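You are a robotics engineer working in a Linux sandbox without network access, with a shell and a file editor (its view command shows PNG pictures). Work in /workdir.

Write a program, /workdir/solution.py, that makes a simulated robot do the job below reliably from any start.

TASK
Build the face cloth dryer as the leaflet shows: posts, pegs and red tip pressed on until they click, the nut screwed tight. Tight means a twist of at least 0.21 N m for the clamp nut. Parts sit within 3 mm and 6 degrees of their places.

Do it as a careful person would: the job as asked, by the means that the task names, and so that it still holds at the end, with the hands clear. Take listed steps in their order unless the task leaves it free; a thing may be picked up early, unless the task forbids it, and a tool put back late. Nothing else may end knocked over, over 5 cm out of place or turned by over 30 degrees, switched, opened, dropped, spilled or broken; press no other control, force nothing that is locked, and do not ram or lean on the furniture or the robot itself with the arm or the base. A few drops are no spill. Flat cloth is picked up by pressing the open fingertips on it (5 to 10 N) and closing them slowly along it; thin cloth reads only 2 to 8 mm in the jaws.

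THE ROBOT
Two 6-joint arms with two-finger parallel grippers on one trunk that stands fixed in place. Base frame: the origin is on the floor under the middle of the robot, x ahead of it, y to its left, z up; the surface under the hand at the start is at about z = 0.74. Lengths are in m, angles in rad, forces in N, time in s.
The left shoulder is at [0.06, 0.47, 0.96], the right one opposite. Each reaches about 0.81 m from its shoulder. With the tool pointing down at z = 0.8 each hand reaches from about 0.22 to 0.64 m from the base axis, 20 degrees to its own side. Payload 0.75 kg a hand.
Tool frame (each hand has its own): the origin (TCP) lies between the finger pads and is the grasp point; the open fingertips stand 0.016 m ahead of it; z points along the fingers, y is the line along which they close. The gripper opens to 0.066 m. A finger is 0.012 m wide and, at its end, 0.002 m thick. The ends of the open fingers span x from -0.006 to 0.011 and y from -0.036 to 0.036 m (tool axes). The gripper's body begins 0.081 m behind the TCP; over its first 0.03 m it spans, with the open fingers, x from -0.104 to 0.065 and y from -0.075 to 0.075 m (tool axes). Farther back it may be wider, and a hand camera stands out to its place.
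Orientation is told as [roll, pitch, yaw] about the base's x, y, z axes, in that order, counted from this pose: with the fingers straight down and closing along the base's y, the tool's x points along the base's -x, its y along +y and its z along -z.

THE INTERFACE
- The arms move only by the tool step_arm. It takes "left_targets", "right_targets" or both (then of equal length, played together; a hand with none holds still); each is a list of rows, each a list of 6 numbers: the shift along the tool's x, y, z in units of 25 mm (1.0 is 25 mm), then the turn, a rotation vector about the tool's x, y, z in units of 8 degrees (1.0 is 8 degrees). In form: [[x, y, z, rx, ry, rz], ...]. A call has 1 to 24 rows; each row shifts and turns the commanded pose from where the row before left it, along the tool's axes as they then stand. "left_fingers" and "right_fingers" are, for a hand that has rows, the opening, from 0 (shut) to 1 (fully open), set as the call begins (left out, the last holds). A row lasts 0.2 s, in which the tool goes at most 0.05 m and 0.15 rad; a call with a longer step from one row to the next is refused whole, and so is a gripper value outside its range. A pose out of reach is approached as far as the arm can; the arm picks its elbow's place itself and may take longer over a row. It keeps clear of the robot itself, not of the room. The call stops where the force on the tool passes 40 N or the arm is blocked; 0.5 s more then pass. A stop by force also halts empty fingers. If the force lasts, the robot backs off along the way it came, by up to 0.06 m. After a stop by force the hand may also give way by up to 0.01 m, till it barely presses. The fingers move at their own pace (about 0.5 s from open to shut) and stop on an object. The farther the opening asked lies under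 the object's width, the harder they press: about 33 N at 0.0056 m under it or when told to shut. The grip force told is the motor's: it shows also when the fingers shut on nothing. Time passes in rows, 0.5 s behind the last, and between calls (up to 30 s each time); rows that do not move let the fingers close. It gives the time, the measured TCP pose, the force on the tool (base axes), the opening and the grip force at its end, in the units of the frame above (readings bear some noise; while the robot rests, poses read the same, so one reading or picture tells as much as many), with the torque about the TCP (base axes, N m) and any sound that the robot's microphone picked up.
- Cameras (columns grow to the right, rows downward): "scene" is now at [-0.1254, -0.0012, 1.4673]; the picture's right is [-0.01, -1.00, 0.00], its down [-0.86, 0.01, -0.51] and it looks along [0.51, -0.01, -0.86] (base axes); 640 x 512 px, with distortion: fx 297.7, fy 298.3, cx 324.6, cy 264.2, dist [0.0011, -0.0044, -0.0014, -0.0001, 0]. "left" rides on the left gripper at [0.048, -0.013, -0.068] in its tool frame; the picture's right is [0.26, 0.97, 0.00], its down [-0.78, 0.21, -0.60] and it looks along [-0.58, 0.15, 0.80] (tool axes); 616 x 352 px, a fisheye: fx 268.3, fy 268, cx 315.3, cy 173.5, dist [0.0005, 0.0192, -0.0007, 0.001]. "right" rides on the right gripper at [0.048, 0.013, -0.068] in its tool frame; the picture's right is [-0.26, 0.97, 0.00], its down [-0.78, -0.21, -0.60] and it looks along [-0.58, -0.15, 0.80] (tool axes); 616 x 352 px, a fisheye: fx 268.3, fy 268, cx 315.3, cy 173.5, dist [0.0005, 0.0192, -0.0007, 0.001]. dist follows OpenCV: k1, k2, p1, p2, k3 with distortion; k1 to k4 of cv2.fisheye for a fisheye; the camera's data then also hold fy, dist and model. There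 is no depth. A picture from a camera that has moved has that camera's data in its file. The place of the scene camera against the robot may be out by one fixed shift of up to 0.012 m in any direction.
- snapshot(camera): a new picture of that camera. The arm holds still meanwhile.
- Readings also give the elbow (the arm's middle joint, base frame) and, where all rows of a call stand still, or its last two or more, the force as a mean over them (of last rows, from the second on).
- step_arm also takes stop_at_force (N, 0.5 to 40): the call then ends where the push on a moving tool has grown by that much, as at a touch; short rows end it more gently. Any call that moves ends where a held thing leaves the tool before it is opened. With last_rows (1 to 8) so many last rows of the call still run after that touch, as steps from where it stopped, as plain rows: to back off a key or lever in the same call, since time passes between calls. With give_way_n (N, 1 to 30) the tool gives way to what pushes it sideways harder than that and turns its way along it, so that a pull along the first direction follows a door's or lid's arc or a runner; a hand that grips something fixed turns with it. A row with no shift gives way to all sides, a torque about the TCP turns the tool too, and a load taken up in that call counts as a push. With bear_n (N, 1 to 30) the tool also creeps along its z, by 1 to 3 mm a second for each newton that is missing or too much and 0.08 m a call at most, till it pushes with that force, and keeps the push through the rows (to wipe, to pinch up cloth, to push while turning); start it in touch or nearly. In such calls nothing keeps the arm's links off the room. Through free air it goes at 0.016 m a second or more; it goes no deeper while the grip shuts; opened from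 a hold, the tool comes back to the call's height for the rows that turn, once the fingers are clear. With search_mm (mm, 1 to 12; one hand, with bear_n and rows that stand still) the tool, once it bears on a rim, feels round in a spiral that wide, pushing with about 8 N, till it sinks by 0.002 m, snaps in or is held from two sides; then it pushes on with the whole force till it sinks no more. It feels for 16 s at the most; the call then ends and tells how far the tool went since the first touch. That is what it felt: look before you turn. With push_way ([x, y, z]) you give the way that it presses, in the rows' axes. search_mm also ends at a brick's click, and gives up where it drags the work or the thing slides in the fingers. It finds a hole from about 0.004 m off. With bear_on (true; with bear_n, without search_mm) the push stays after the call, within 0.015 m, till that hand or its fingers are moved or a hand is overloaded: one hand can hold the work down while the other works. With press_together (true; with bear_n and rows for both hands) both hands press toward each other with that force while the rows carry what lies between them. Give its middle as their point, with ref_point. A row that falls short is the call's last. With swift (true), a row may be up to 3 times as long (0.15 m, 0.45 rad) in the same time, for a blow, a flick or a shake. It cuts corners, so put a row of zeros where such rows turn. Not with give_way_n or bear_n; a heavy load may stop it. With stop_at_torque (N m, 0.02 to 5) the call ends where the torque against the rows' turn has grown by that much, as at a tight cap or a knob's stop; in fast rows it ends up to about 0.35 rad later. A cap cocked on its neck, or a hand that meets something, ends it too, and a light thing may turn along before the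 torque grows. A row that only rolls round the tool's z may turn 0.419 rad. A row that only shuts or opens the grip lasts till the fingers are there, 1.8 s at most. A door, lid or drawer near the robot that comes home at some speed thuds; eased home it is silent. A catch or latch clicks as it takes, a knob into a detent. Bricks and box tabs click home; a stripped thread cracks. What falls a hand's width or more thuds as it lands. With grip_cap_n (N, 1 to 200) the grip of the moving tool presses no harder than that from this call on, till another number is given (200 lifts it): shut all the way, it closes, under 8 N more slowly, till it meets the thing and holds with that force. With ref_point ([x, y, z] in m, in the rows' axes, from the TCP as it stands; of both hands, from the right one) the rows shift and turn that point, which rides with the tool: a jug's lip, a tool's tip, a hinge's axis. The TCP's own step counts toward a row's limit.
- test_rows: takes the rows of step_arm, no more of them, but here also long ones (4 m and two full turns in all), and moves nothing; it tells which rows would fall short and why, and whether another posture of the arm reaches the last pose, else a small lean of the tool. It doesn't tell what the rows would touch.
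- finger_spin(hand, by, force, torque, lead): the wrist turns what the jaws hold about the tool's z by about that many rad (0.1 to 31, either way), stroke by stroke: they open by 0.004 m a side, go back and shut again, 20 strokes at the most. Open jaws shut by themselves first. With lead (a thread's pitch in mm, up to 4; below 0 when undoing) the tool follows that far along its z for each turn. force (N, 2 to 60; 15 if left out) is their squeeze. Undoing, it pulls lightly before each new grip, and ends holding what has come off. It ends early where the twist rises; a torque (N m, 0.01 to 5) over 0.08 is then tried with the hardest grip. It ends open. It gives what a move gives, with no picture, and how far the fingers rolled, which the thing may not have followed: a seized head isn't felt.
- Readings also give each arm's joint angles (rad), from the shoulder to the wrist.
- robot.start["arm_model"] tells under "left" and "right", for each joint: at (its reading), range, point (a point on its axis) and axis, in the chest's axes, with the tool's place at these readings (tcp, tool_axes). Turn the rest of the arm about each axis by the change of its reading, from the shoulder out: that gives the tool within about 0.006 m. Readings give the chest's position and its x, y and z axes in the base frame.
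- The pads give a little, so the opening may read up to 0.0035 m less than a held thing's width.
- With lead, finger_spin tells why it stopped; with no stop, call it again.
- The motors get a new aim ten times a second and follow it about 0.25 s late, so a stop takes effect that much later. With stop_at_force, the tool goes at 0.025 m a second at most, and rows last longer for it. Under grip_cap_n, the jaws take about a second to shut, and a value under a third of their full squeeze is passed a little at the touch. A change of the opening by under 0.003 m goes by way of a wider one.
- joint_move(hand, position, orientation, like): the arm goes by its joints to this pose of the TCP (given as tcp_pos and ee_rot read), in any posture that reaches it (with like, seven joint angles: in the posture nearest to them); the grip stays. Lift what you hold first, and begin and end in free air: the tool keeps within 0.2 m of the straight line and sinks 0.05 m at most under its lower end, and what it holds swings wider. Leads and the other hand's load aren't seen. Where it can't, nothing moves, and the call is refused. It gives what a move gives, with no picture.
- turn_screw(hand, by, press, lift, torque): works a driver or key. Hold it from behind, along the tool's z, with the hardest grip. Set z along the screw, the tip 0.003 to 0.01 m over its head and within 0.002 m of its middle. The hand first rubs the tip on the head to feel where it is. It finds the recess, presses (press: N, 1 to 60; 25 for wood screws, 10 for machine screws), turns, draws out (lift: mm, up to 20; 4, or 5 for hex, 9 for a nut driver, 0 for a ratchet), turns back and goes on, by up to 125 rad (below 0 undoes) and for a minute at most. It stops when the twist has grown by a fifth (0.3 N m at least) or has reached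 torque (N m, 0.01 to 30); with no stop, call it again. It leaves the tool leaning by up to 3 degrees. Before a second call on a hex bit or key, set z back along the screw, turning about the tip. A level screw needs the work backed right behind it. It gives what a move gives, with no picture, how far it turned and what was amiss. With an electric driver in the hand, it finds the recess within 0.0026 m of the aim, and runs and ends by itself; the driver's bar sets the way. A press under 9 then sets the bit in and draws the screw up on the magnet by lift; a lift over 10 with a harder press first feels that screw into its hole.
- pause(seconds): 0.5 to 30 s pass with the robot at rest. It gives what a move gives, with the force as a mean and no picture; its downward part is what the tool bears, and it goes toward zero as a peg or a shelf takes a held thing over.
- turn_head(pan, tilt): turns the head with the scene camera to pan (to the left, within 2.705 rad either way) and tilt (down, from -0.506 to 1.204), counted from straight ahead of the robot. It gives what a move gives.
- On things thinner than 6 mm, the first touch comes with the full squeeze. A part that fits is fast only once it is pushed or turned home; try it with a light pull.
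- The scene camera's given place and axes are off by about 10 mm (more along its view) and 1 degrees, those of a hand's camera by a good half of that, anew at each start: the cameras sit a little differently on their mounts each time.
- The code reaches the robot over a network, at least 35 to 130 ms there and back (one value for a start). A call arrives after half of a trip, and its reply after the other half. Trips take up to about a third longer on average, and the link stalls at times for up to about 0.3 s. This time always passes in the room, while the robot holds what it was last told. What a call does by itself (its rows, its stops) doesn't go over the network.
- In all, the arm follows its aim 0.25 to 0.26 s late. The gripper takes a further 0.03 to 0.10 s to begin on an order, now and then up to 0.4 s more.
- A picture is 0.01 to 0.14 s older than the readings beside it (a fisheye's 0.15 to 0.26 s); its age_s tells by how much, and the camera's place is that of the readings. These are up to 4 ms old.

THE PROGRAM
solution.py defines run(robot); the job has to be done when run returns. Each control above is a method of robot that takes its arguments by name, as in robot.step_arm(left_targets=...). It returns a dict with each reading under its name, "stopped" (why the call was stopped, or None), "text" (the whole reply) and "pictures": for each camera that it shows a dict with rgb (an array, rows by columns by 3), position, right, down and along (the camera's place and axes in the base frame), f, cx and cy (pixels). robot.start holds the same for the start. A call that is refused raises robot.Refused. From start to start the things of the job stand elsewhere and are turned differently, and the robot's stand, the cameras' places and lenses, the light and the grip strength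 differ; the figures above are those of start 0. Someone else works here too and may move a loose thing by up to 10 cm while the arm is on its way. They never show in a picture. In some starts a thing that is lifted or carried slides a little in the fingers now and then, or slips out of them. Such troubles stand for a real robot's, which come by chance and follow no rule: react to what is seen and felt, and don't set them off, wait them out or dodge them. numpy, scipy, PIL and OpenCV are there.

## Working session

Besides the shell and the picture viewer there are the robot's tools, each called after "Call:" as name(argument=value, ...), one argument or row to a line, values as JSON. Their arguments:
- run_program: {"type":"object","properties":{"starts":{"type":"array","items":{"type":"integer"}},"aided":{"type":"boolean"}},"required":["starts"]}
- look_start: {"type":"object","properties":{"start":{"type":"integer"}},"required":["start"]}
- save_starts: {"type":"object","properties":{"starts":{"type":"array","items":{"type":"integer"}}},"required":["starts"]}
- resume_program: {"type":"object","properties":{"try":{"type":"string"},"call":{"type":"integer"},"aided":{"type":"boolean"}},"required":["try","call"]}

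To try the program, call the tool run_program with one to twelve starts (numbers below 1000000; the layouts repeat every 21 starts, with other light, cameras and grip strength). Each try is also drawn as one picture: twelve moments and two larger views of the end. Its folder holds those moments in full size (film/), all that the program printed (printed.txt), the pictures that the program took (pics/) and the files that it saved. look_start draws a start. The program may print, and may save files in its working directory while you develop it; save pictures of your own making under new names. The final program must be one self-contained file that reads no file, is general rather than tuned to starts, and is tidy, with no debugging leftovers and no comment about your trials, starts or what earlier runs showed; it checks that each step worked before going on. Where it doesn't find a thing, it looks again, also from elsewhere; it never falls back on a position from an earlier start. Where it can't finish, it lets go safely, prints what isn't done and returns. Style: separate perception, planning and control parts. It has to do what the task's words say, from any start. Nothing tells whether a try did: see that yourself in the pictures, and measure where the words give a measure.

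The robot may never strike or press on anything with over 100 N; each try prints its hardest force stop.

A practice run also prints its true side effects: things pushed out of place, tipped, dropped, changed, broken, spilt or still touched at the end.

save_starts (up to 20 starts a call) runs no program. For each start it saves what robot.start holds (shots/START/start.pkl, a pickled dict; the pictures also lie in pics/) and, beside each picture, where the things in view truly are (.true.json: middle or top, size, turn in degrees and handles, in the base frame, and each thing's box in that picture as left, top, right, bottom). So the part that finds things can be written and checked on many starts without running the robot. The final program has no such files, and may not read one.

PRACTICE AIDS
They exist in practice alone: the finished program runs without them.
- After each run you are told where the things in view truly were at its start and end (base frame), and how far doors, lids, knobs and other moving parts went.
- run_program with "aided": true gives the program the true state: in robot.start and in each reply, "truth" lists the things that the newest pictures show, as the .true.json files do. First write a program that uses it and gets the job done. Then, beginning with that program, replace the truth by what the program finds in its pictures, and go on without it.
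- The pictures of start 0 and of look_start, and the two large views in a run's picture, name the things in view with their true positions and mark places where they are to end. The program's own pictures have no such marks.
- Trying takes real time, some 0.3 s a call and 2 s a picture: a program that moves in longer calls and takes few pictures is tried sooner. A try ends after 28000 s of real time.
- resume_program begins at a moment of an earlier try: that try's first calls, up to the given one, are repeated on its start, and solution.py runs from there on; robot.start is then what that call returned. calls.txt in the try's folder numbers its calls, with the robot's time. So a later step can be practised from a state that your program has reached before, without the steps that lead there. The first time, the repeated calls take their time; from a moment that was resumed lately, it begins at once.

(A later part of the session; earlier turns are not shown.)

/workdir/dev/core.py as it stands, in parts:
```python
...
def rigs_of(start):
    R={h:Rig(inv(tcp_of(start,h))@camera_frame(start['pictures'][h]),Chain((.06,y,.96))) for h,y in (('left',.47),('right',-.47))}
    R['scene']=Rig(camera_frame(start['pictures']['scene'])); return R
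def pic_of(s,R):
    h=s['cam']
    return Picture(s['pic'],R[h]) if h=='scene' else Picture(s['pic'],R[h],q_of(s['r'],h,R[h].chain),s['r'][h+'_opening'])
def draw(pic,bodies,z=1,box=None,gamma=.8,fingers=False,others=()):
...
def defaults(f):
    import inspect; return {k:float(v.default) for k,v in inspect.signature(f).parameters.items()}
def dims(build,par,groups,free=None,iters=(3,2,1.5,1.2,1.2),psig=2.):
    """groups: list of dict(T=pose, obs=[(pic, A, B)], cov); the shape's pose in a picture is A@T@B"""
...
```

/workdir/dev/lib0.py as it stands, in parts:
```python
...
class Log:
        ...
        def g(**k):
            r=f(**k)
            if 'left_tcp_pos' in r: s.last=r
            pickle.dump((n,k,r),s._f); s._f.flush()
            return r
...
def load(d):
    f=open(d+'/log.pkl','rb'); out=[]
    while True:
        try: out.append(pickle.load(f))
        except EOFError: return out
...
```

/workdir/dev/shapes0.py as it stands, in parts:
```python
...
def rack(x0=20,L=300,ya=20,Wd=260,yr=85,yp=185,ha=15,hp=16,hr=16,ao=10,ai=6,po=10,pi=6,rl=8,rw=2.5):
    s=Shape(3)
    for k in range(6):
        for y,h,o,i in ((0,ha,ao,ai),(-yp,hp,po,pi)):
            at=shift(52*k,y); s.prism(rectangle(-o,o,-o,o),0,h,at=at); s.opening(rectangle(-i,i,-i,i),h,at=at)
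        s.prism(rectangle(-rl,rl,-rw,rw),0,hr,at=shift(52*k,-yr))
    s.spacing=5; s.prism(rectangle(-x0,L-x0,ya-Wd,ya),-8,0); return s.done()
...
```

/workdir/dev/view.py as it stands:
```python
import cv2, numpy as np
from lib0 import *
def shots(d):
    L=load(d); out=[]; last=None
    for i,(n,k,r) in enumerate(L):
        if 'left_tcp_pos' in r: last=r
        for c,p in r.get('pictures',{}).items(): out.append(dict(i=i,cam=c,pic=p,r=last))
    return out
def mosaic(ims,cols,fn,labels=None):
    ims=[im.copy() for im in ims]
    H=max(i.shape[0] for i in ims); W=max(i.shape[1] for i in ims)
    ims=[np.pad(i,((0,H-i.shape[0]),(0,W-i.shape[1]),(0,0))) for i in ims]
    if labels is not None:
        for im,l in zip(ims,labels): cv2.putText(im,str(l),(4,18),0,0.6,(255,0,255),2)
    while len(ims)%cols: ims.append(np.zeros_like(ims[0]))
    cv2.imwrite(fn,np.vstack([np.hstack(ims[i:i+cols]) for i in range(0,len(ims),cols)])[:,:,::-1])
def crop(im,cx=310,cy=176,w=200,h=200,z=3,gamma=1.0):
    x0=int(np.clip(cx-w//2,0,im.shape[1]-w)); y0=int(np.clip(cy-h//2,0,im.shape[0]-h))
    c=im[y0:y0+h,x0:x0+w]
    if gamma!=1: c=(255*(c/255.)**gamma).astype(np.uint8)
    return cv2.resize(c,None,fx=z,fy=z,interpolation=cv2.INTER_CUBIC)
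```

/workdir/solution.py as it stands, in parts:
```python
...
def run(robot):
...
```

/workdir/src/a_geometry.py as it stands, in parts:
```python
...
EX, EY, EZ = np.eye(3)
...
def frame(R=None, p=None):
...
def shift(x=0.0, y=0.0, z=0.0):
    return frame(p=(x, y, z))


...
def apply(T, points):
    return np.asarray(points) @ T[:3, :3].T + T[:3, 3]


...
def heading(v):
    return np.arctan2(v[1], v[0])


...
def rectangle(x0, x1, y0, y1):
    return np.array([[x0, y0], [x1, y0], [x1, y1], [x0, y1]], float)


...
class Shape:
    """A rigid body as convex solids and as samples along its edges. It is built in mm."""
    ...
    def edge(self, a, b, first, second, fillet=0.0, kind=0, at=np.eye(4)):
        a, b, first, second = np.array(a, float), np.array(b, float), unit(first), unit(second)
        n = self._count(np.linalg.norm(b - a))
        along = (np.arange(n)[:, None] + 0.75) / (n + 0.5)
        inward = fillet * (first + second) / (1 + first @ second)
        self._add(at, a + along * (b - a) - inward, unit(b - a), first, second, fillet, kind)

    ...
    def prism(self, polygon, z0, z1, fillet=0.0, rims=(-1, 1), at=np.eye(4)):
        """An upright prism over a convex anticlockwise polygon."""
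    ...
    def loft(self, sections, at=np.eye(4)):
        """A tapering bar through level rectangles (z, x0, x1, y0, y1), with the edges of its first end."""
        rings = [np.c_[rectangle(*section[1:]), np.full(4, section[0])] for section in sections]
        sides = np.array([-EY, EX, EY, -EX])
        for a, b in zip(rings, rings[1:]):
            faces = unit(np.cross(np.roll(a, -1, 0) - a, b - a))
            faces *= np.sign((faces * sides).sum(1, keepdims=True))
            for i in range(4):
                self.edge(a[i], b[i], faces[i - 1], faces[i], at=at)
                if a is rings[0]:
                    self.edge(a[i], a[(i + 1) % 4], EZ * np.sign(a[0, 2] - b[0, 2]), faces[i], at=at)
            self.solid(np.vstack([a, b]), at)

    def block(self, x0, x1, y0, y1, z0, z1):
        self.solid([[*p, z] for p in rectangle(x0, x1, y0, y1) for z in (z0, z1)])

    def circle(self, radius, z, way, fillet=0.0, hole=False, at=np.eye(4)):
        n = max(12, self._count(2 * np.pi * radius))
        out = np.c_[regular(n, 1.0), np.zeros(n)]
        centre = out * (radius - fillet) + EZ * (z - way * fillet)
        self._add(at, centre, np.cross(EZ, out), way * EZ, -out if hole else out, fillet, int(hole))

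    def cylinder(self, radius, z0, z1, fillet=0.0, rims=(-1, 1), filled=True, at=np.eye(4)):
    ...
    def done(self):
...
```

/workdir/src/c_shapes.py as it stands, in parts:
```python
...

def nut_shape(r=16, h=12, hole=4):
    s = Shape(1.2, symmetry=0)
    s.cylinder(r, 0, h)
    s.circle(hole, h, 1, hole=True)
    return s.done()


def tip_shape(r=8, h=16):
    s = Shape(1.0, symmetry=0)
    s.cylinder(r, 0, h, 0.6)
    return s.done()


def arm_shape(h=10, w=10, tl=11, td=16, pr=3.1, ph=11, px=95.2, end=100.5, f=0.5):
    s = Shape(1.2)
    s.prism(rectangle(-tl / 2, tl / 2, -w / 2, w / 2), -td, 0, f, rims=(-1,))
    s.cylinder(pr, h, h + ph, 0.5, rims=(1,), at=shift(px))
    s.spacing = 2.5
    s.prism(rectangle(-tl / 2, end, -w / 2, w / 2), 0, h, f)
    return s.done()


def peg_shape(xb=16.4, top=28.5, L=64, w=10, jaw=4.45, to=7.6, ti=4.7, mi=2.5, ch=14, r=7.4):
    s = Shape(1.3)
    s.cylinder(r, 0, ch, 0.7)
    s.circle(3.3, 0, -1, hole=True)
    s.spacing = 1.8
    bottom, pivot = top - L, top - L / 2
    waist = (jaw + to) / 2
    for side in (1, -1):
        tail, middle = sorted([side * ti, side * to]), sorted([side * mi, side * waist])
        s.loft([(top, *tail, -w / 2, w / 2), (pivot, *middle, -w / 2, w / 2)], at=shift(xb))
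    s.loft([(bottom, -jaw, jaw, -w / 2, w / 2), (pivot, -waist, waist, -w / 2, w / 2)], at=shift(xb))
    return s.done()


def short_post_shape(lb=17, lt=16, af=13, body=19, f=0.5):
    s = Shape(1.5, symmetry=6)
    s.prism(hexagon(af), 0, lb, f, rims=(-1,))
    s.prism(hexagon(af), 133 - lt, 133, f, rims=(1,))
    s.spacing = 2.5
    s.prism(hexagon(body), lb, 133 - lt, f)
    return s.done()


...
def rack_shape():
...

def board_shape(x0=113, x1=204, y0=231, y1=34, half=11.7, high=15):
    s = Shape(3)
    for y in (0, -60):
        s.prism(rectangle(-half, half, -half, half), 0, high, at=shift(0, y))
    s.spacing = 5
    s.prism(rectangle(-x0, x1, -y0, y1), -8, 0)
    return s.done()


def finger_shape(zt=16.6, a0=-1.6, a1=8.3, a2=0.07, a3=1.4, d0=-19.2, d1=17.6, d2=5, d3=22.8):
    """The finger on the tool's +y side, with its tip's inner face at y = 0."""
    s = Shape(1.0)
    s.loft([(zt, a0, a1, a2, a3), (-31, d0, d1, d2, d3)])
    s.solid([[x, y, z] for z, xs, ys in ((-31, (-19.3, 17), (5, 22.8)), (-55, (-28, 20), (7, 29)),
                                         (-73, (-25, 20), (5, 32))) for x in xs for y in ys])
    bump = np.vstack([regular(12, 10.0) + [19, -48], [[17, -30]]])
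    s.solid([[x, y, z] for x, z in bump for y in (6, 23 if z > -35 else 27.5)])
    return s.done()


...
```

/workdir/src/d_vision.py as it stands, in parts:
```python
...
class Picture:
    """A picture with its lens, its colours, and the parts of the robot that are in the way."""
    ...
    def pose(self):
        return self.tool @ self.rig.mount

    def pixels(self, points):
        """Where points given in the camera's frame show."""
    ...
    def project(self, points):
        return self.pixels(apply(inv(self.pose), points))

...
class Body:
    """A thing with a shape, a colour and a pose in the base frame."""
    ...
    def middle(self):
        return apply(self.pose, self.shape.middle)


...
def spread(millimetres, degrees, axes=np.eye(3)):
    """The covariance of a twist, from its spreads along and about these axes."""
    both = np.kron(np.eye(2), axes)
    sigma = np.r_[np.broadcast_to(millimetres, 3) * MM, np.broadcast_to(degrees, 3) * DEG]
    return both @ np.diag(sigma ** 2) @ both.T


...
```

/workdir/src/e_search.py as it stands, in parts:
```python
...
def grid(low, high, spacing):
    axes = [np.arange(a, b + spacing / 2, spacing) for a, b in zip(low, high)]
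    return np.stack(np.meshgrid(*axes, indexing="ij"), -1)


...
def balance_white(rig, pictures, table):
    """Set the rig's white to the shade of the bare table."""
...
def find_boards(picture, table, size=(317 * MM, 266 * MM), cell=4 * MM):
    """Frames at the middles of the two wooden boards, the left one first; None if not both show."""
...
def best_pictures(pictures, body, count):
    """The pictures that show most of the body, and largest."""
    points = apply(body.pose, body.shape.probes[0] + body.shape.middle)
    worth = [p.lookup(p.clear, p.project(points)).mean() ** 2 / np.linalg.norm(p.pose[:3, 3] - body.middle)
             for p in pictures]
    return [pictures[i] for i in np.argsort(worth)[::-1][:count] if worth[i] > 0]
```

```bash
cd /workdir/dev && cat t13.py t16.py; python3 - <<'E'
from core import *
for n,T in pickle.load(open('found0.pkl','rb')): print(n,T[:3,3]*1000,T[2,:3])
S=shots('../runs/005_start0'); print(len(S),[(i,s['cam']) for i,s in enumerate(S)][:5])
mosaic([crop(S[i]['pic']['rgb'],310,176,260,220,1.2,.8) for i in (5,8,11,12,13,14,15,17,24,26,31,32,33,35,36)],5,'../v/a.png',(5,8,11,12,13,14,15,17,24,26,31,32,33,35,36))
E
```

```text
from core import *
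S=shots('../runs/009_start0'); R=rigs_of(S[0]['r'])
for h,(e,w) in pickle.load(open('rig0.pkl','rb')).items(): R[h].errors=e; R[h].white=w
ids=list(range(17,27))+list(range(28,38))
P=[pic_of(S[i],R) for i in ids]
PL=[pic_of(s,R) for s in S[3:17]]; darkmask(PL)
TT=[R['right'].tool(q_of(S[i]['r'],'right',R['right'].chain)) for i in ids]
def carve(xs,ys,zs):
    G=np.stack(np.meshgrid(xs,ys,zs,indexing='ij'),-1).reshape(-1,3)*MM; out=np.zeros(len(G)); n=np.zeros(len(G))
    for p,T in zip(P,TT):
        uv=p.project(apply(T,G)).astype(np.float32); g=cv2.cvtColor(p.rgb,cv2.COLOR_RGB2GRAY).astype(np.float32)
        k=p.lookup(PL[0].clear,uv); g4=cv2.resize(g,None,fx=4,fy=4,interpolation=cv2.INTER_CUBIC); u=np.clip((uv*4+1.5).round().astype(int),0,[616*4-1,352*4-1])
        out+=k*ramp(g4[u[:,1],u[:,0]],78,100); n+=k
    return (out.reshape(len(xs),len(ys),len(zs))<1.3)&(n.reshape(len(xs),len(ys),len(zs))>2)
def show(V,a,b,z,step):
    im=cv2.cvtColor(cv2.resize((255-V.T.astype(np.uint8)*140),None,fx=z,fy=z,interpolation=cv2.INTER_NEAREST),cv2.COLOR_GRAY2RGB)
    for i,x in enumerate(a):
        if x%step==0: cv2.line(im,(i*z+z//2,0),(i*z+z//2,9999),(255,0,0) if x==0 else (180,200,255),1); cv2.putText(im,str(x),(i*z+2,10),0,.35,(0,0,200),1)
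    for i,x in enumerate(b):
        if x%step==0: cv2.line(im,(0,i*z+z//2),(9999,i*z+z//2),(255,0,0) if x==0 else (180,200,255),1); cv2.putText(im,str(x),(0,i*z),0,.35,(0,0,200),1)
    return im
xs,ys,zs=np.arange(-120,90,2),np.arange(-96,96,2),np.arange(-190,30,2)
V=carve(xs,ys,zs)
A=[show(V.any(1),xs,zs,5,20),show(V.any(0),ys,zs,5,20),show(V[:,:,(zs>-110)&(zs<-60)].any(2),xs,ys,5,20)]
xs,ys,zs=np.arange(-45,45),np.arange(-70,70),np.arange(-85,25)
V=carve(xs,ys,zs)
A+=[show(V[:,ys>20].any(1),xs,zs,5,10),show(V[np.abs(xs)<45].any(0),ys,zs,5,10)]
W=np.zeros(V.shape[:2],bool)
for z in (10,-20,-50): W^=V[:,:,list(zs).index(z)]
A.append(show(W.T,ys,xs,5,10))
mosaic(A,3,'../v/a.png')
from core import *
S=shots('../runs/009_start0'); R=rigs_of(S[0]['r'])
for h,(e,w) in pickle.load(open('rig0b.pkl','rb')).items(): R[h].errors=e; R[h].white=w
PL=[pic_of(s,R) for s in S[3:17:2]]
def wm(p): 
    return np.dstack([p.colour('white')*255,p.colour('white')*128+p.colour('dark')*127,p.clear*60]).astype(np.uint8)
mosaic([p.rgb for p in PL[:3]]+[wm(p) for p in PL[:3]],3,'../v/a.png')
for p in PL[:4]:
    for nm,pts in (('hub',[[.661+.036*np.cos(a),.111+.036*np.sin(a),.768] for a in (0,2,4)]),('cover',[[.464+.03*np.cos(a),.146+.03*np.sin(a),.75] for a in (0,2,4)]),('table',[[.70,.05,.74],[.5,.06,.74],[.72,.2,.74]])):
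        c=(p.lookup(p.rgb,p.project(np.array(pts)))+4)/p.rig.white; print(nm,np.c_[c.mean(1),np.log(c[:,0]/c[:,1]),np.log(c[:,2]/c[:,1])].round(2).tolist(),end=' ')
    print()
rack [ 430.544 -255.811  748.019] [-0.     0.001  1.   ]
board [463.5   333.864 748.629] [-0.001 -0.     1.   ]
foot [582.9   -45.692 739.659] [ 0.005 -0.005  1.   ]
dish [572.803 286.336 746.41 ] [ 0.013 -0.055  0.998]
hub [651.589 121.665 792.612] [-0.517 -0.277 -0.81 ]
cover [667.304  97.342 771.631] [-0.709 -0.275  0.649]
coupler [411.648  25.667 739.837] [0.009 0.015 1.   ]
nut [355.48  389.882 750.617] [ 0.189 -0.071 -0.979]
tip [559.662 112.901 756.299] [ 0.401 -0.916 -0.015]
arm [ 638.782 -300.247  747.956] [-0.013 -0.728  0.686]
arm [ 485.433 -319.464  751.931] [ 0.003  1.    -0.015]
arm [ 398.102 -232.178  752.578] [-0.016  1.    -0.026]
arm [ 343.721 -515.765  751.041] [-0.024 -0.23  -0.973]
arm [432.766 -62.866 745.367] [0.    1.    0.005]
arm [ 337.101 -300.677  744.567] [0.016 1.    0.004]
peg [ 662.974 -339.685  758.02 ] [-0.299  0.944 -0.143]
peg [ 690.075 -405.888  747.19 ] [0.237 0.962 0.132]
peg [ 624.914 -388.574  754.364] [-0.069  0.998  0.014]
peg [ 546.015 -204.005  747.654] [-0.066  0.998  0.007]
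peg [ 620.215 -209.929  747.956] [-0.067  0.998  0.012]
peg [ 327.573 -416.829  749.247] [0.004 0.985 0.172]
42 [(0, 'scene'), (1, 'right'), (2, 'left'), (3, 'scene'), (4, 'left')]
```

View /workdir/v/a.png

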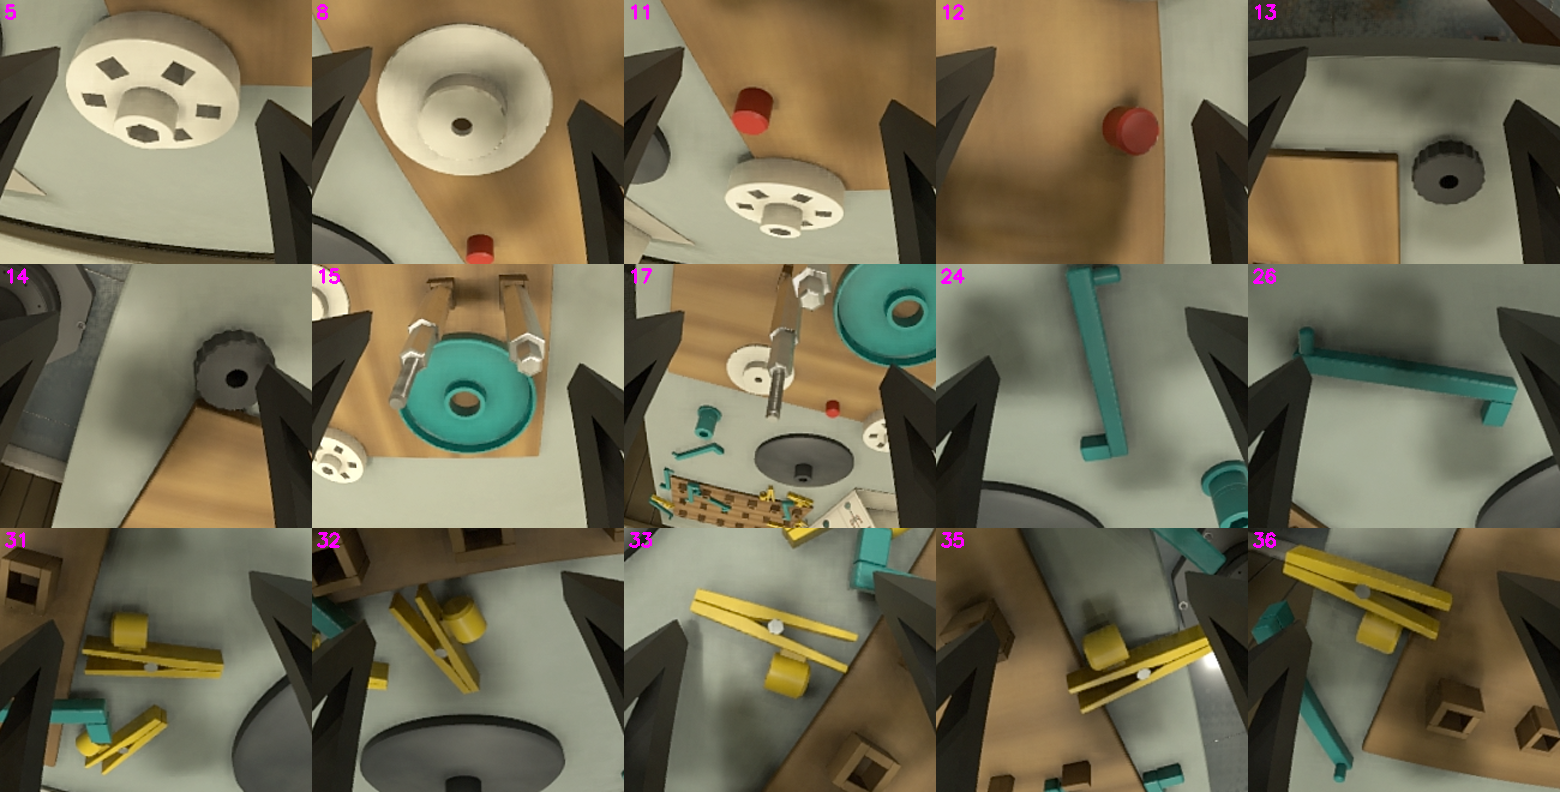

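```bash
cd /workdir/dev && python3 - <<'E'
import re
s=open('../src/c_shapes.py').read()
a=s.index('def peg_shape'); b=s.index('def short_post_shape')
s=s[:a]+'''def peg_shape(xb=16.4, top=28.5, L=64, w=10, jo=4.45, ji=0.3, to=7.6, ti=4.7, mi=2.0, mo=6.0, ch=14, r=7.4, f=0.7):
    s = Shape(1.3)
    s.cylinder(r, 0, ch, f)
    s.circle(3.3, 0, -1, hole=True)
    s.block(6, xb - 4, -3, 3, 2, ch - 2)
    s.spacing = 1.8
    for side in (1, -1):
        sections = ((top, ti, to), (top - L / 2, mi, mo), (top - L, ji, jo))
        s.loft([(z, *sorted([side * a, side * b]), -w / 2, w / 2) for z, a, b in sections], at=shift(xb))
    return s.done()


'''+s[b:]
open('../src/c_shapes.py','w').write(s)
s=open('../src/a_geometry.py').read()
s=s.replace('''with the edges of its first end."""''','''from the top down."""''')
s=s.replace('''                if a is rings[0]:
                    self.edge(a[i], a[(i + 1) % 4], EZ * np.sign(a[0, 2] - b[0, 2]), faces[i], at=at)
''','''                if a is rings[0]:
                    self.edge(a[i], a[(i + 1) % 4], EZ, faces[i], at=at)
                if b is rings[-1] and len(rings) > 2:
                    self.edge(b[i], b[(i + 1) % 4], -EZ, faces[i], at=at)
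''')
open('../src/a_geometry.py','w').write(s)
E
cat > t18.py <<'E'
from core import *
S=shots('../runs/005_start0'); R=rigs_of(S[0]['r'])
for h,(e,w) in pickle.load(open('rig0b.pkl','rb')).items(): R[h].errors=e; R[h].white=w
P=[pic_of(s,R) for s in S]
F=pickle.load(open('found0.pkl','rb'))
def groups(name,build,col,ids,poses,n=4,pre=((8,5,3),(3,2,1.5))):
    G=[];ims=[]
    for T in poses:
        b=Body(name,build(),col,T); ps=best_pictures([P[i] for i in ids],b,n); ps=[p for p in ps if np.linalg.norm(p.pose[:3,3]-b.middle)<.25]
        if not ps: continue
        Fit(ps,{b:spread(4,8)}).run(*pre)
        G.append(dict(T=b.pose,obs=[(p,np.eye(4),np.eye(4),None,()) for p in ps],cov=spread(3,5)))
    return G
def show(build,par,G,k=2):
    return [draw(o[0],[Body('',build(**par),None,g['T'])],300,'auto') for g in G for o in g['obs'][:k]]
ims=[]
if __name__=='__main__':
    G=groups('peg',peg_shape,'yellow',range(24,42),[T for n,T in F if n=='peg'][2:]); par=dims(peg_shape,defaults(peg_shape),G); ims+=show(peg_shape,par,G)[:6]
    print([g['T'][2,3] for g in G])
    G=groups('arm',arm_shape,'teal',range(24,42),[F[i][1] for i in (10,11,13,14)]); par=dims(arm_shape,defaults(arm_shape),G); ims+=show(arm_shape,par,G,1)
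    print([g['T'][2,3] for g in G])
    G=groups('nut',nut_shape,'dark',(13,14),[shift(.357,.389,.74)]); par=dims(nut_shape,defaults(nut_shape),G); ims+=show(nut_shape,par,G); print(G[0]['T'][:3,3])
    G=groups('tip',tip_shape,'red',(8,9,10,11,12),[shift(.563,.107,.748)]); par=dims(tip_shape,defaults(tip_shape),G); ims+=show(tip_shape,par,G); print(G[0]['T'][:3,3])
    G=groups('foot',foot_shape,'dark',(21,22,23),[F[2][1]]); par=dims(foot_shape,defaults(foot_shape),G); ims+=show(foot_shape,par,G,1); print(G[0]['T'][:3,3])
    mosaic(ims,5,'../v/a.png')
E
python3 t18.py
```

```text
peg_shape xb=15.95, top=27.97, L=63.60, w=10.47, jo=4.45, ji=0.03, to=7.69, ti=5.04, mi=1.70, mo=6.15, ch=13.88, r=7.47, f=0.20 | mad 0.22
[np.float64(0.7543892103820393), np.float64(0.7479791293657317), np.float64(0.7480904868446548), np.float64(0.7496596804632499)]
arm_shape h=9.83, w=8.66, tl=11.32, td=15.70, pr=3.29, ph=10.54, px=94.44, end=100.03, f=0.46 | mad 0.24
[np.float64(0.7525832142892), np.float64(0.7531952618119782), np.float64(0.746018931065902), np.float64(0.7451886550154756)]
nut_shape r=16.11, h=10.98, hole=3.84 | mad 0.35
[0.355 0.391 0.74 ]
tip_shape r=7.91, h=15.23(0.2) | mad 0.54
[0.565 0.114 0.747]
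foot_shape thick=8.45, boss=14.55, hole=14.21 | mad 0.28
[ 0.583 -0.047  0.741]
```

View /workdir/v/a.png

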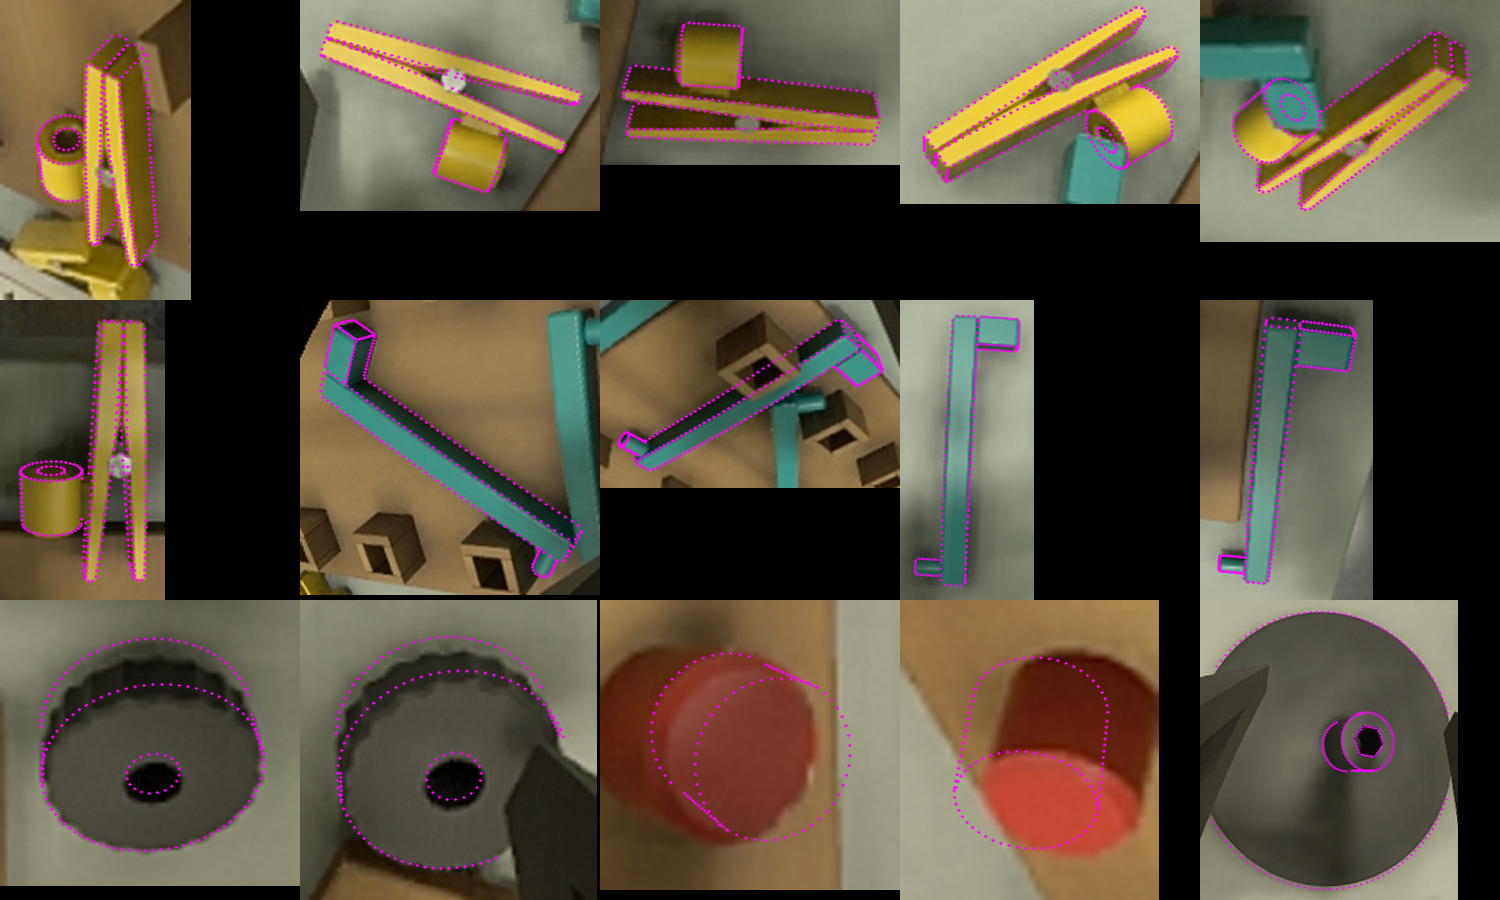

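```bash
cd /workdir/dev && python3 - <<'E'
s=open('../src/c_shapes.py').read()
s=s.replace("xb=16.4, top=28.5, L=64, w=10, jo=4.45, ji=0.3, to=7.6, ti=4.7, mi=2.0, mo=6.0, ch=14, r=7.4, f=0.7","xb=15.95, top=28, L=63.6, w=10.4, jo=4.45, ji=0.2, to=7.7, ti=5.0, mi=1.7, mo=6.15, ch=13.9, r=7.45, f=0.3")
s=s.replace("def arm_shape(h=10, w=10, tl=11, td=16, pr=3.1, ph=11, px=95.2, end=100.5, f=0.5)","def arm_shape(h=10, w=8.2, tw=10, tl=11, td=16, pr=3.1, ph=11, px=94.5, end=100., start=5.5, f=0.5)")
s=s.replace("s.prism(rectangle(-tl / 2, tl / 2, -w / 2, w / 2), -td, 0, f, rims=(-1,))","s.prism(rectangle(-tl / 2, tl / 2, -tw / 2, tw / 2), -td, 0, f, rims=(-1,))")
s=s.replace("s.prism(rectangle(-tl / 2, end, -w / 2, w / 2), 0, h, f)","s.prism(rectangle(-start, end, -w / 2, w / 2), 0, h, f)")
s=s.replace("def nut_shape(r=16, h=12, hole=4)","def nut_shape(r=16, h=8, hole=4)")
open('../src/c_shapes.py','w').write(s)
E
cat > t19.py <<'E'
from t18 import *
G=groups('arm',arm_shape,'teal',range(24,42),[F[i][1] for i in (10,13,14)]); par=dims(arm_shape,defaults(arm_shape),G); ims+=show(arm_shape,par,G,1)
print([g['T'][2,3] for g in G])
G=groups('nut',nut_shape,'dark',(13,14),[shift(.355,.391,.741)],pre=((12,8,5,3),(3,2,1.5))); par=dims(nut_shape,defaults(nut_shape),G); ims+=show(nut_shape,par,G); print(G[0]['T'][:3,3]*1000)
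G=groups('tip',tip_shape,'red',(8,9,10,11,12),[shift(.560,.107,.748)],pre=((25,15,8,5,3),(3,2,1.5))); par=dims(tip_shape,defaults(tip_shape),G); ims+=show(tip_shape,par,G); print(G[0]['T'][:3,3]*1000)
B=[Body('board',board_shape(),'wood',F[1][1])]
for nm,f,y in (('short',short_post_shape,0),('thr',threaded_post_shape,-.06)):
    G=groups(nm,f,None,(15,16,17,18),[F[1][1]@shift(0,y,0)@frame(rz(np.pi/2))],pre=((),(6,4,3,2,1.5))); par=dims(f,defaults(f),G); ims+=show(f,par,G,3); print(apply(inv(F[1][1]),G[0]['T'][:3,3])*1000)
ims+=[draw(P[13],[],300,(300,110,460,270),.5),draw(P[14],[],300,(300,80,460,240),.5)]
mosaic(ims,5,'../v/a.png')
E
python3 t19.py
```

```text
arm_shape h=9.89, w=8.51, tw=9.51, tl=11.25, td=15.61, pr=3.29, ph=10.69, px=94.32, end=100.03, start=5.49, f=0.51 | mad 0.21
[np.float64(0.7524844749281027), np.float64(0.7460100132378886), np.float64(0.7451683363795794)]
nut_shape r=15.83, h=7.95(0.2), hole=4.16 | mad 0.37
[354.078 390.718 743.315]
tip_shape r=8.54, h=15.63 | mad 0.33
[565.581 119.992 746.838]
short_post_shape lb=16.74(0.4), lt=14.96, af=11.88, body=18.84, f=-0.58(0.2) | mad 0.23
[ 0.377 -0.699 -3.499]
threaded_post_shape lb=18.40(0.3), zh=92.95, zt=126.47, af=14.07, r=3.85, body=19.14, f=0.67(0.2) | mad 0.23
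[  1.341 -60.822  -3.38 ]
```

View /workdir/v/a.png

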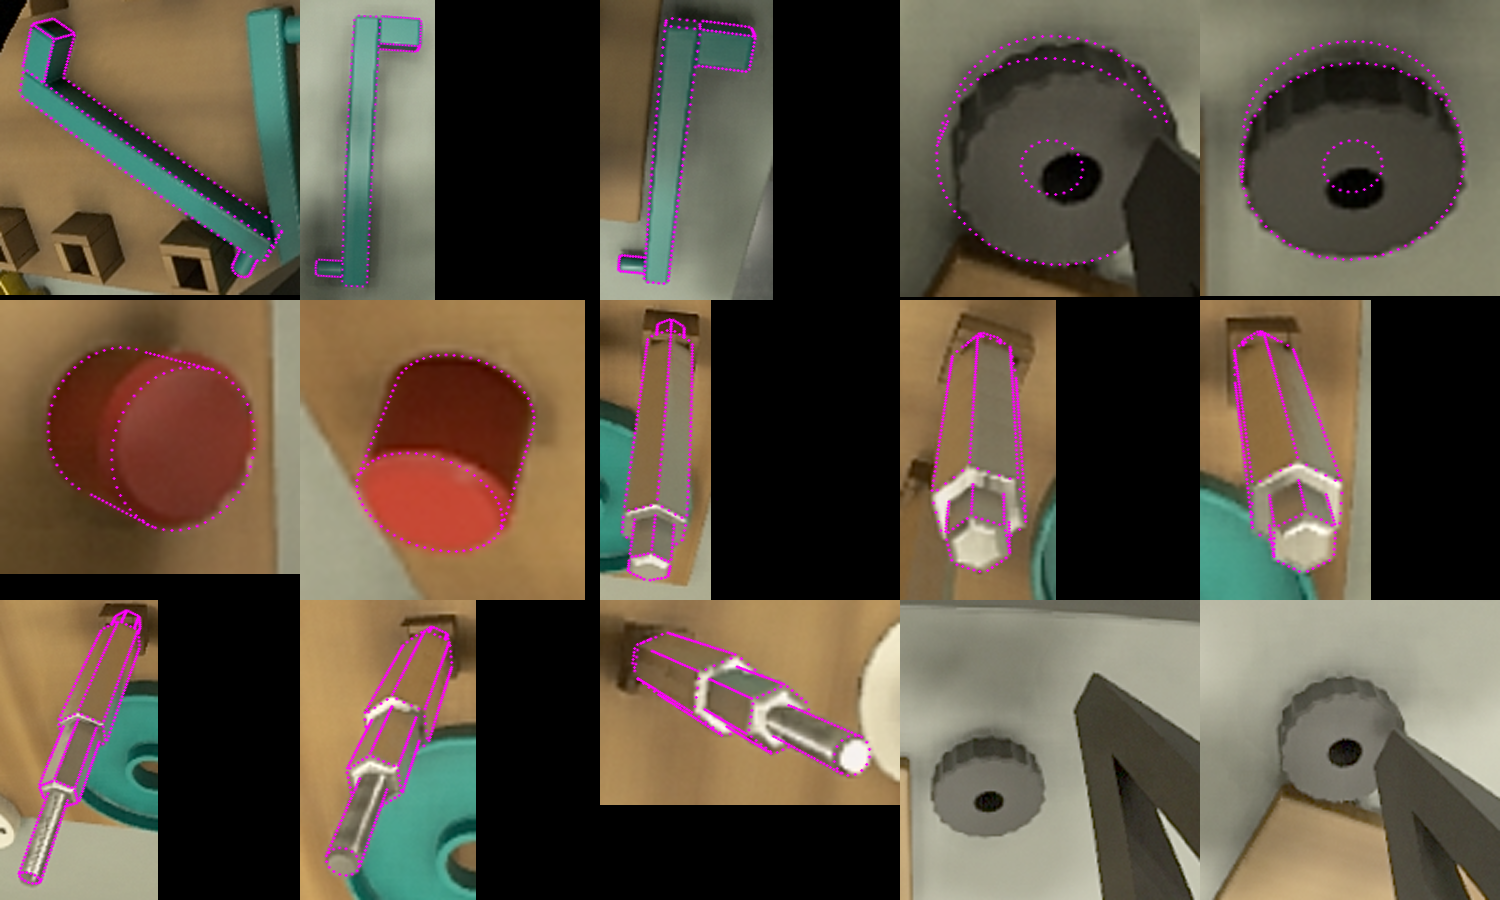

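```bash
cd /workdir/dev && python3 - <<'E'
s=open('../src/c_shapes.py').read()
s=s.replace("h=10, w=8.2, tw=10, tl=11, td=16, pr=3.1, ph=11, px=94.5, end=100., start=5.5, f=0.5","h=9.9, w=8.6, tw=9.6, tl=11.1, td=15.7, pr=3.2, ph=10.7, px=94.4, end=100., start=5.5, f=0.5")
s=s.replace("def nut_shape(r=16, h=8, hole=4)","def nut_shape(r=15.3, h=10, hole=4)")
s=s.replace("def tip_shape(r=8, h=16)","def tip_shape(r=8.5, h=15.7)")
open('../src/c_shapes.py','w').write(s)
E
cat > t19.py <<'E'
from t18 import *
b=Body('nut',nut_shape(),'dark',shift(.355,.391,.739)); ps=[P[13],P[14]]
cov=spread([4,4,.7],.2)
Fit(ps,{b:cov}).run((12,8,5,3),(3,2,1.5)); G=[dict(T=b.pose,obs=[(p,np.eye(4),np.eye(4),None,()) for p in ps],cov=cov)]
par=dims(nut_shape,defaults(nut_shape),G); ims+=show(nut_shape,par,G); print(G[0]['T'][:3,3]*1000)
S9=shots('../runs/009_start0'); PL=[pic_of(s,R) for s in S9[3:17]]+P[4:21]
G=[dict(T=F[1][1],obs=[(p,np.eye(4),np.eye(4),None,()) for p in PL],cov=spread([1,1,.3],.3))]
par=dims(board_shape,defaults(board_shape),G,iters=(8,5,4,3,2,1.5,1.2)); print(G[0]['T'][:3,3]*1000,heading(G[0]['T'][:3,0])/DEG)
bb=Body('',board_shape(**par),None,G[0]['T'])
mosaic(ims,5,'../v/b.png')
mosaic([draw(p,[bb],1.25) for p in (PL[0],PL[2],PL[4],P[17])],2,'../v/a.png')
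E
python3 t19.py
```

```text
nut_shape r=15.71, h=12.70, hole=3.55 | mad 0.45
[354.851 391.021 739.174]
board_shape x0=113.97, x1=204.94, y0=234.25, y1=34.80, half=11.89, high=15.36 | mad 0.34
[464.1   333.06  747.255] -0.05516248559688557
```

View /workdir/v/a.png

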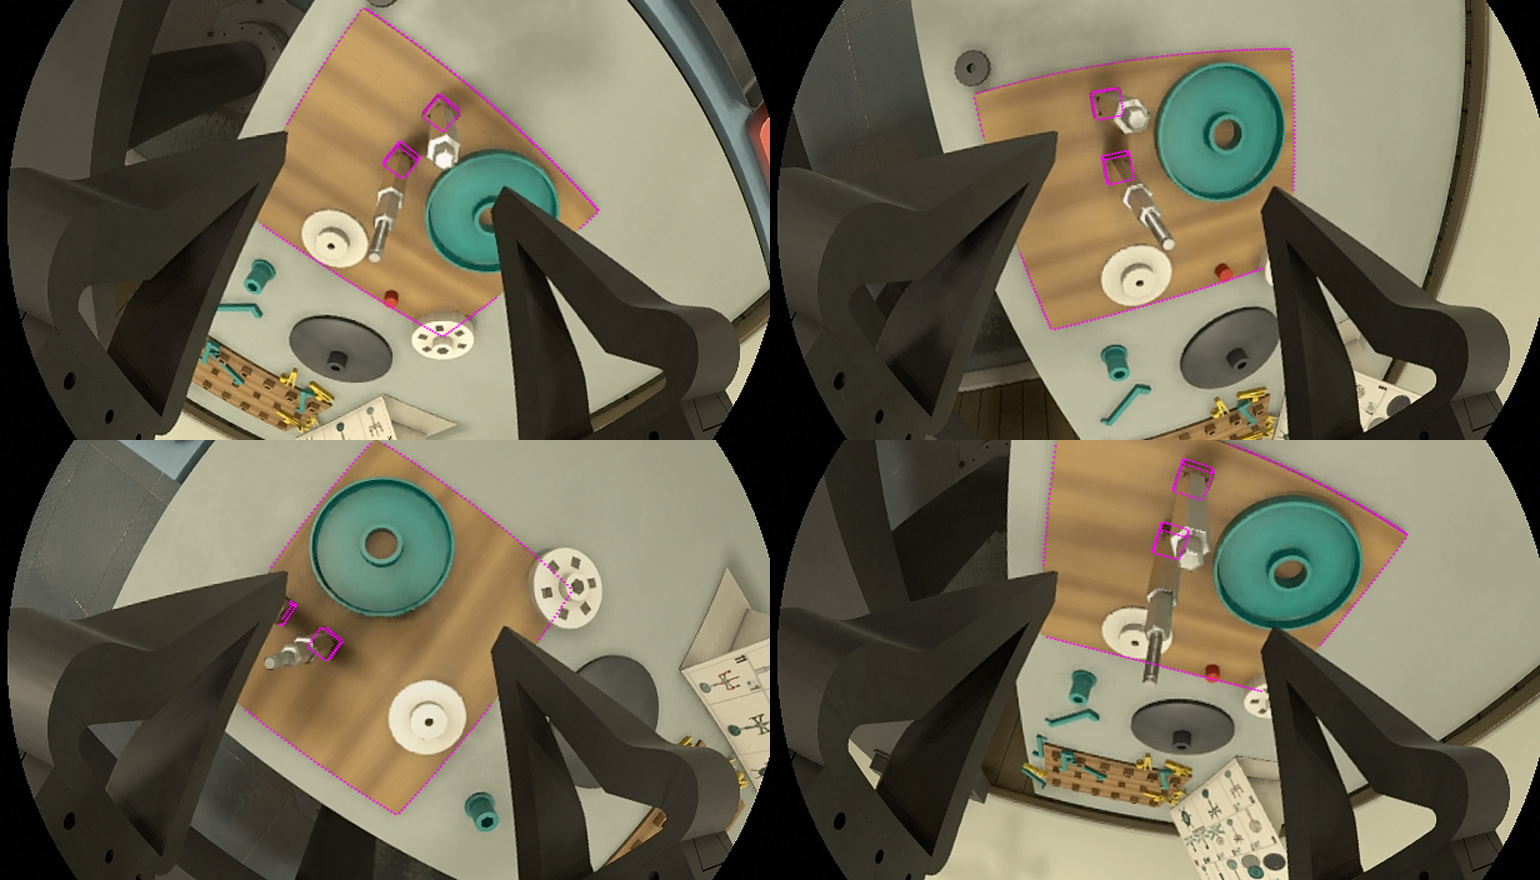

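```bash
cd /workdir/dev && python3 - <<'E'
s=open('../src/c_shapes.py').read()
s=s.replace("x0=113, x1=204, y0=231, y1=34, half=11.7, high=15","x0=114, x1=205, y0=234.3, y1=34.8, half=11.8, high=15")
s=s.replace("def nut_shape(r=15.3, h=10, hole=4)","def nut_shape(r=15.7, h=12, hole=3.7)")
s=s.replace("def finger_shape",'''def leaflet_shape(half=200, high=280, ridge=60, deep=120):
    """A card folded like a tent, with the middle of its front's lower edge at the origin."""
    s = Shape(6)
    s.prism(np.array([[0, 0], [deep, 0], [ridge, high]]), -half, half, at=frame(rx(np.pi / 2)))
    return s.done()


def finger_shape''')
open('../src/c_shapes.py','w').write(s)
E
cat > t20.py <<'E'
from t18 import *
S9=shots('../runs/009_start0'); S8=shots('../runs/008_start0')
PL=[pic_of(s,R) for s in S9[3:17]]; PR=[pic_of(s,R) for s in S8[4:]]; PS=pic_of(S8[3],R)
def ray(p,u):
    g=grid([-1.5,-1.5],[1.5,1.5],.002).reshape(-1,2); g=np.c_[g,np.ones(len(g))]; i=np.linalg.norm(p.pixels(g)-u,axis=1).argmin(); return p.pose[:3,3],p.pose[:3,:3]@g[i]
def ground(p,u,z=.74): o,d=ray(p,u); return o+d*(z-o[2])/d[2]
print([ground(PS,u) for u in ((355,163),(478,163))])
print([ground(PL[2],np.array(u)/1.25) for u in ()],[ground(PL[4],np.array(u)/1.25) for u in ((680,226),(729,128))])
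b=Body('l',leaflet_shape(),None,shift(.72,-.25,.74))
ps=best_pictures(PL+PR,Body('l',leaflet_shape(),None,shift(.72,-.25,.74)),5)
mosaic([draw(p,[b],1) for p in [PS]+ps],3,'../v/a.png')
E
python3 t20.py
```

```text
[array([ 0.726, -0.122,  0.74 ]), array([ 0.72, -0.56,  0.74])]
[] [array([ 0.714, -0.108,  0.74 ]), array([ 0.895, -0.107,  0.74 ])]
```

View /workdir/v/a.png

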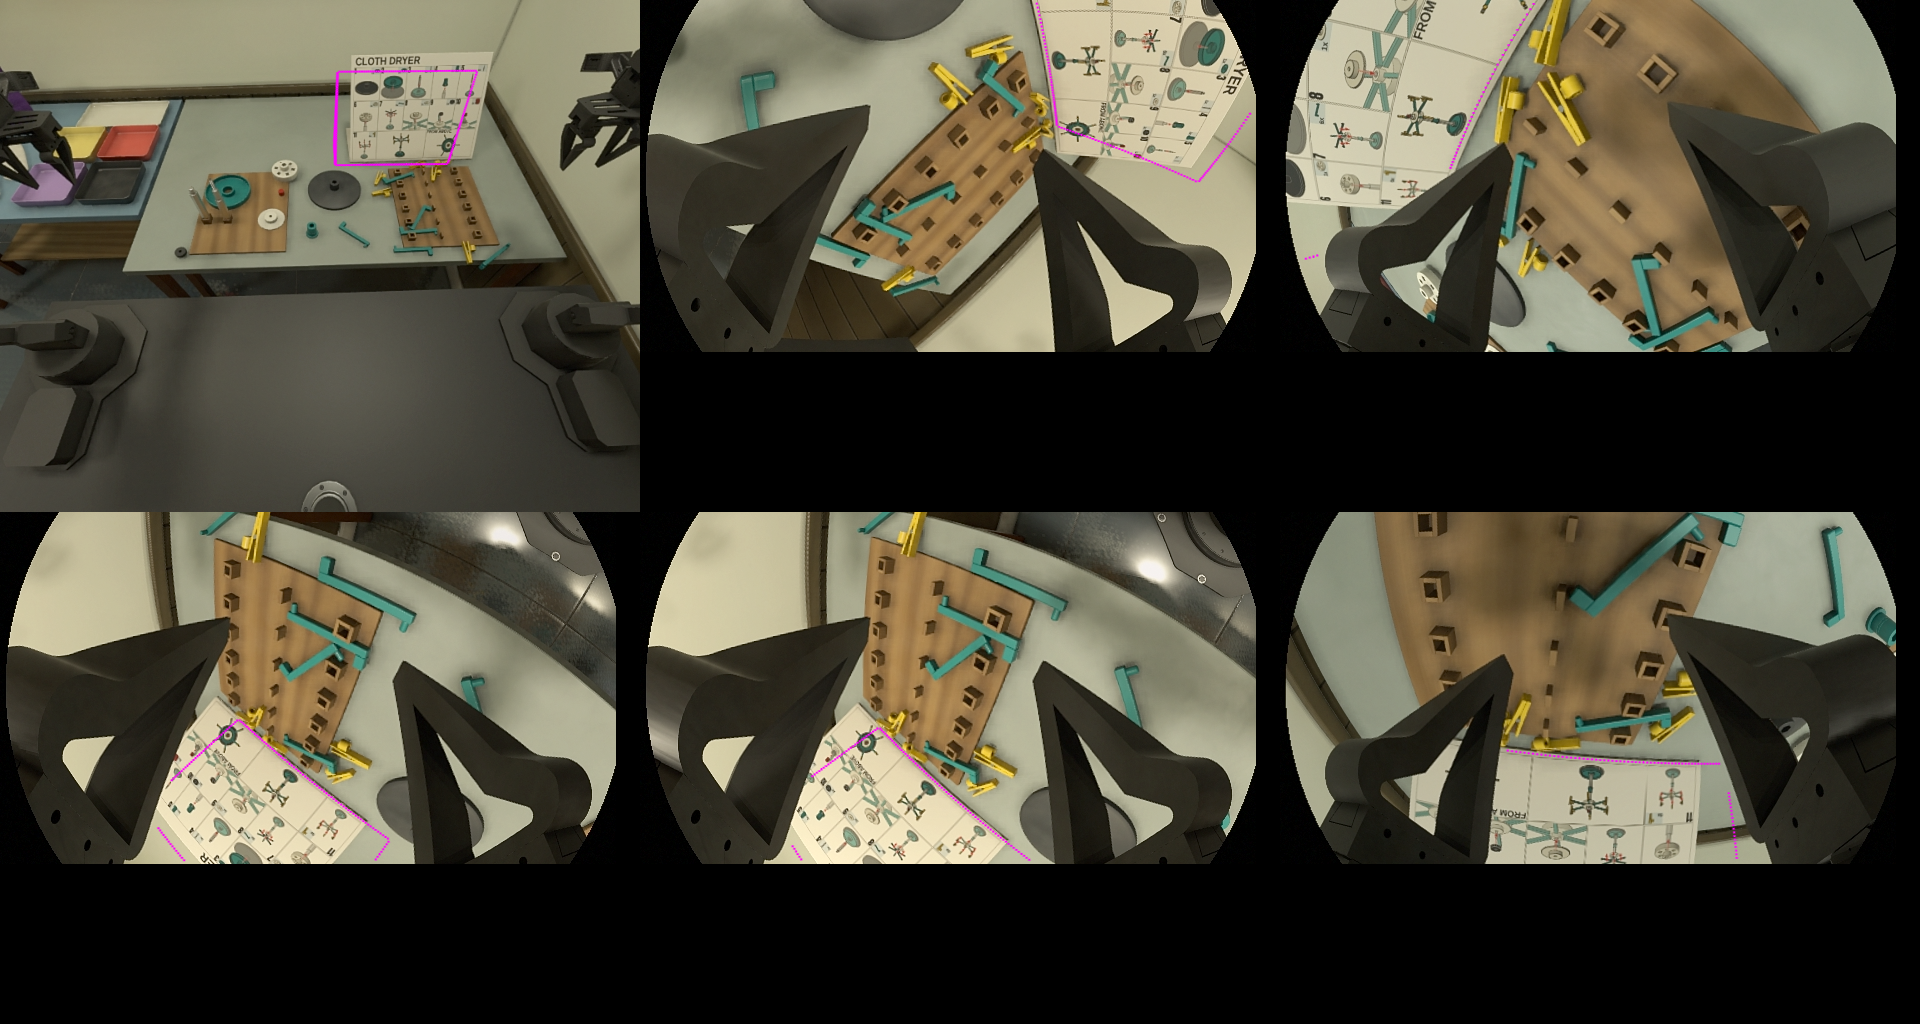

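```bash
cd /workdir/dev && sed -i 's/half=200, high=280, ridge=60, deep=120/half=212, high=300, ridge=90, deep=180/' ../src/c_shapes.py && cat > t20.py <<'E'
from t18 import *
S9=shots('../runs/009_start0'); S8=shots('../runs/008_start0')
PL=[pic_of(s,R) for s in S9[3:17]]; PR=[pic_of(s,R) for s in S8[4:]]; PS=pic_of(S8[3],R)
G=[dict(T=shift(.717,-.322,.74),obs=[(p,np.eye(4),np.eye(4),None,()) for p in PL+PR+[PS]],cov=spread([10,10,.3],[.1,.1,2]))]
par=dims(leaflet_shape,defaults(leaflet_shape),G,iters=(12,10,8,6,5,4,3,2,1.5,1.2),psig=30); print(G[0]['T'][:3,3]*1000,heading(G[0]['T'][:3,0])/DEG)
b=Body('l',leaflet_shape(**par),None,G[0]['T'])
ims=[draw(PS,[b],1,(100,20,600,300))]
for s in (1,3,6,8,9,11,12,13,14,18,19):
    st=pickle.load(open(f'../shots/{s}/start.pkl','rb')); Rr=rigs_of(st); Pp=Picture(st['pictures']['scene'],Rr['scene']); balance_white(Rr['scene'],[Pp],.74)
    bb=find_boards(Pp,.74); rack=Body('rack',rack_shape(),'wood'); rack.pose=bb[1]@shift(-rack.shape.middle[0],-rack.shape.middle[1])
    Fit([Pp],{rack:spread([12,12,.5],[.1,.1,2])},steady=True).run((8,5,3),(3,2,1.5))
    b.pose=rack.pose@shift(-.379,.257,-.748)@G[0]['T']; c=Pp.project(b.pose[None,:3,3])[0].astype(int)
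    ims.append(draw(Pp,[b,rack],1,(100,max(c[1]-140,0),600,max(c[1]-140,0)+280)))
mosaic(ims,3,'../v/a.png')
E
python3 t20.py
```

```text
leaflet_shape half=210.53, high=260.02, ridge=147.33(0.2), deep=172.95(0.7) | mad 0.22
[ 707.898 -315.681  743.895] -0.06269546908360839
```

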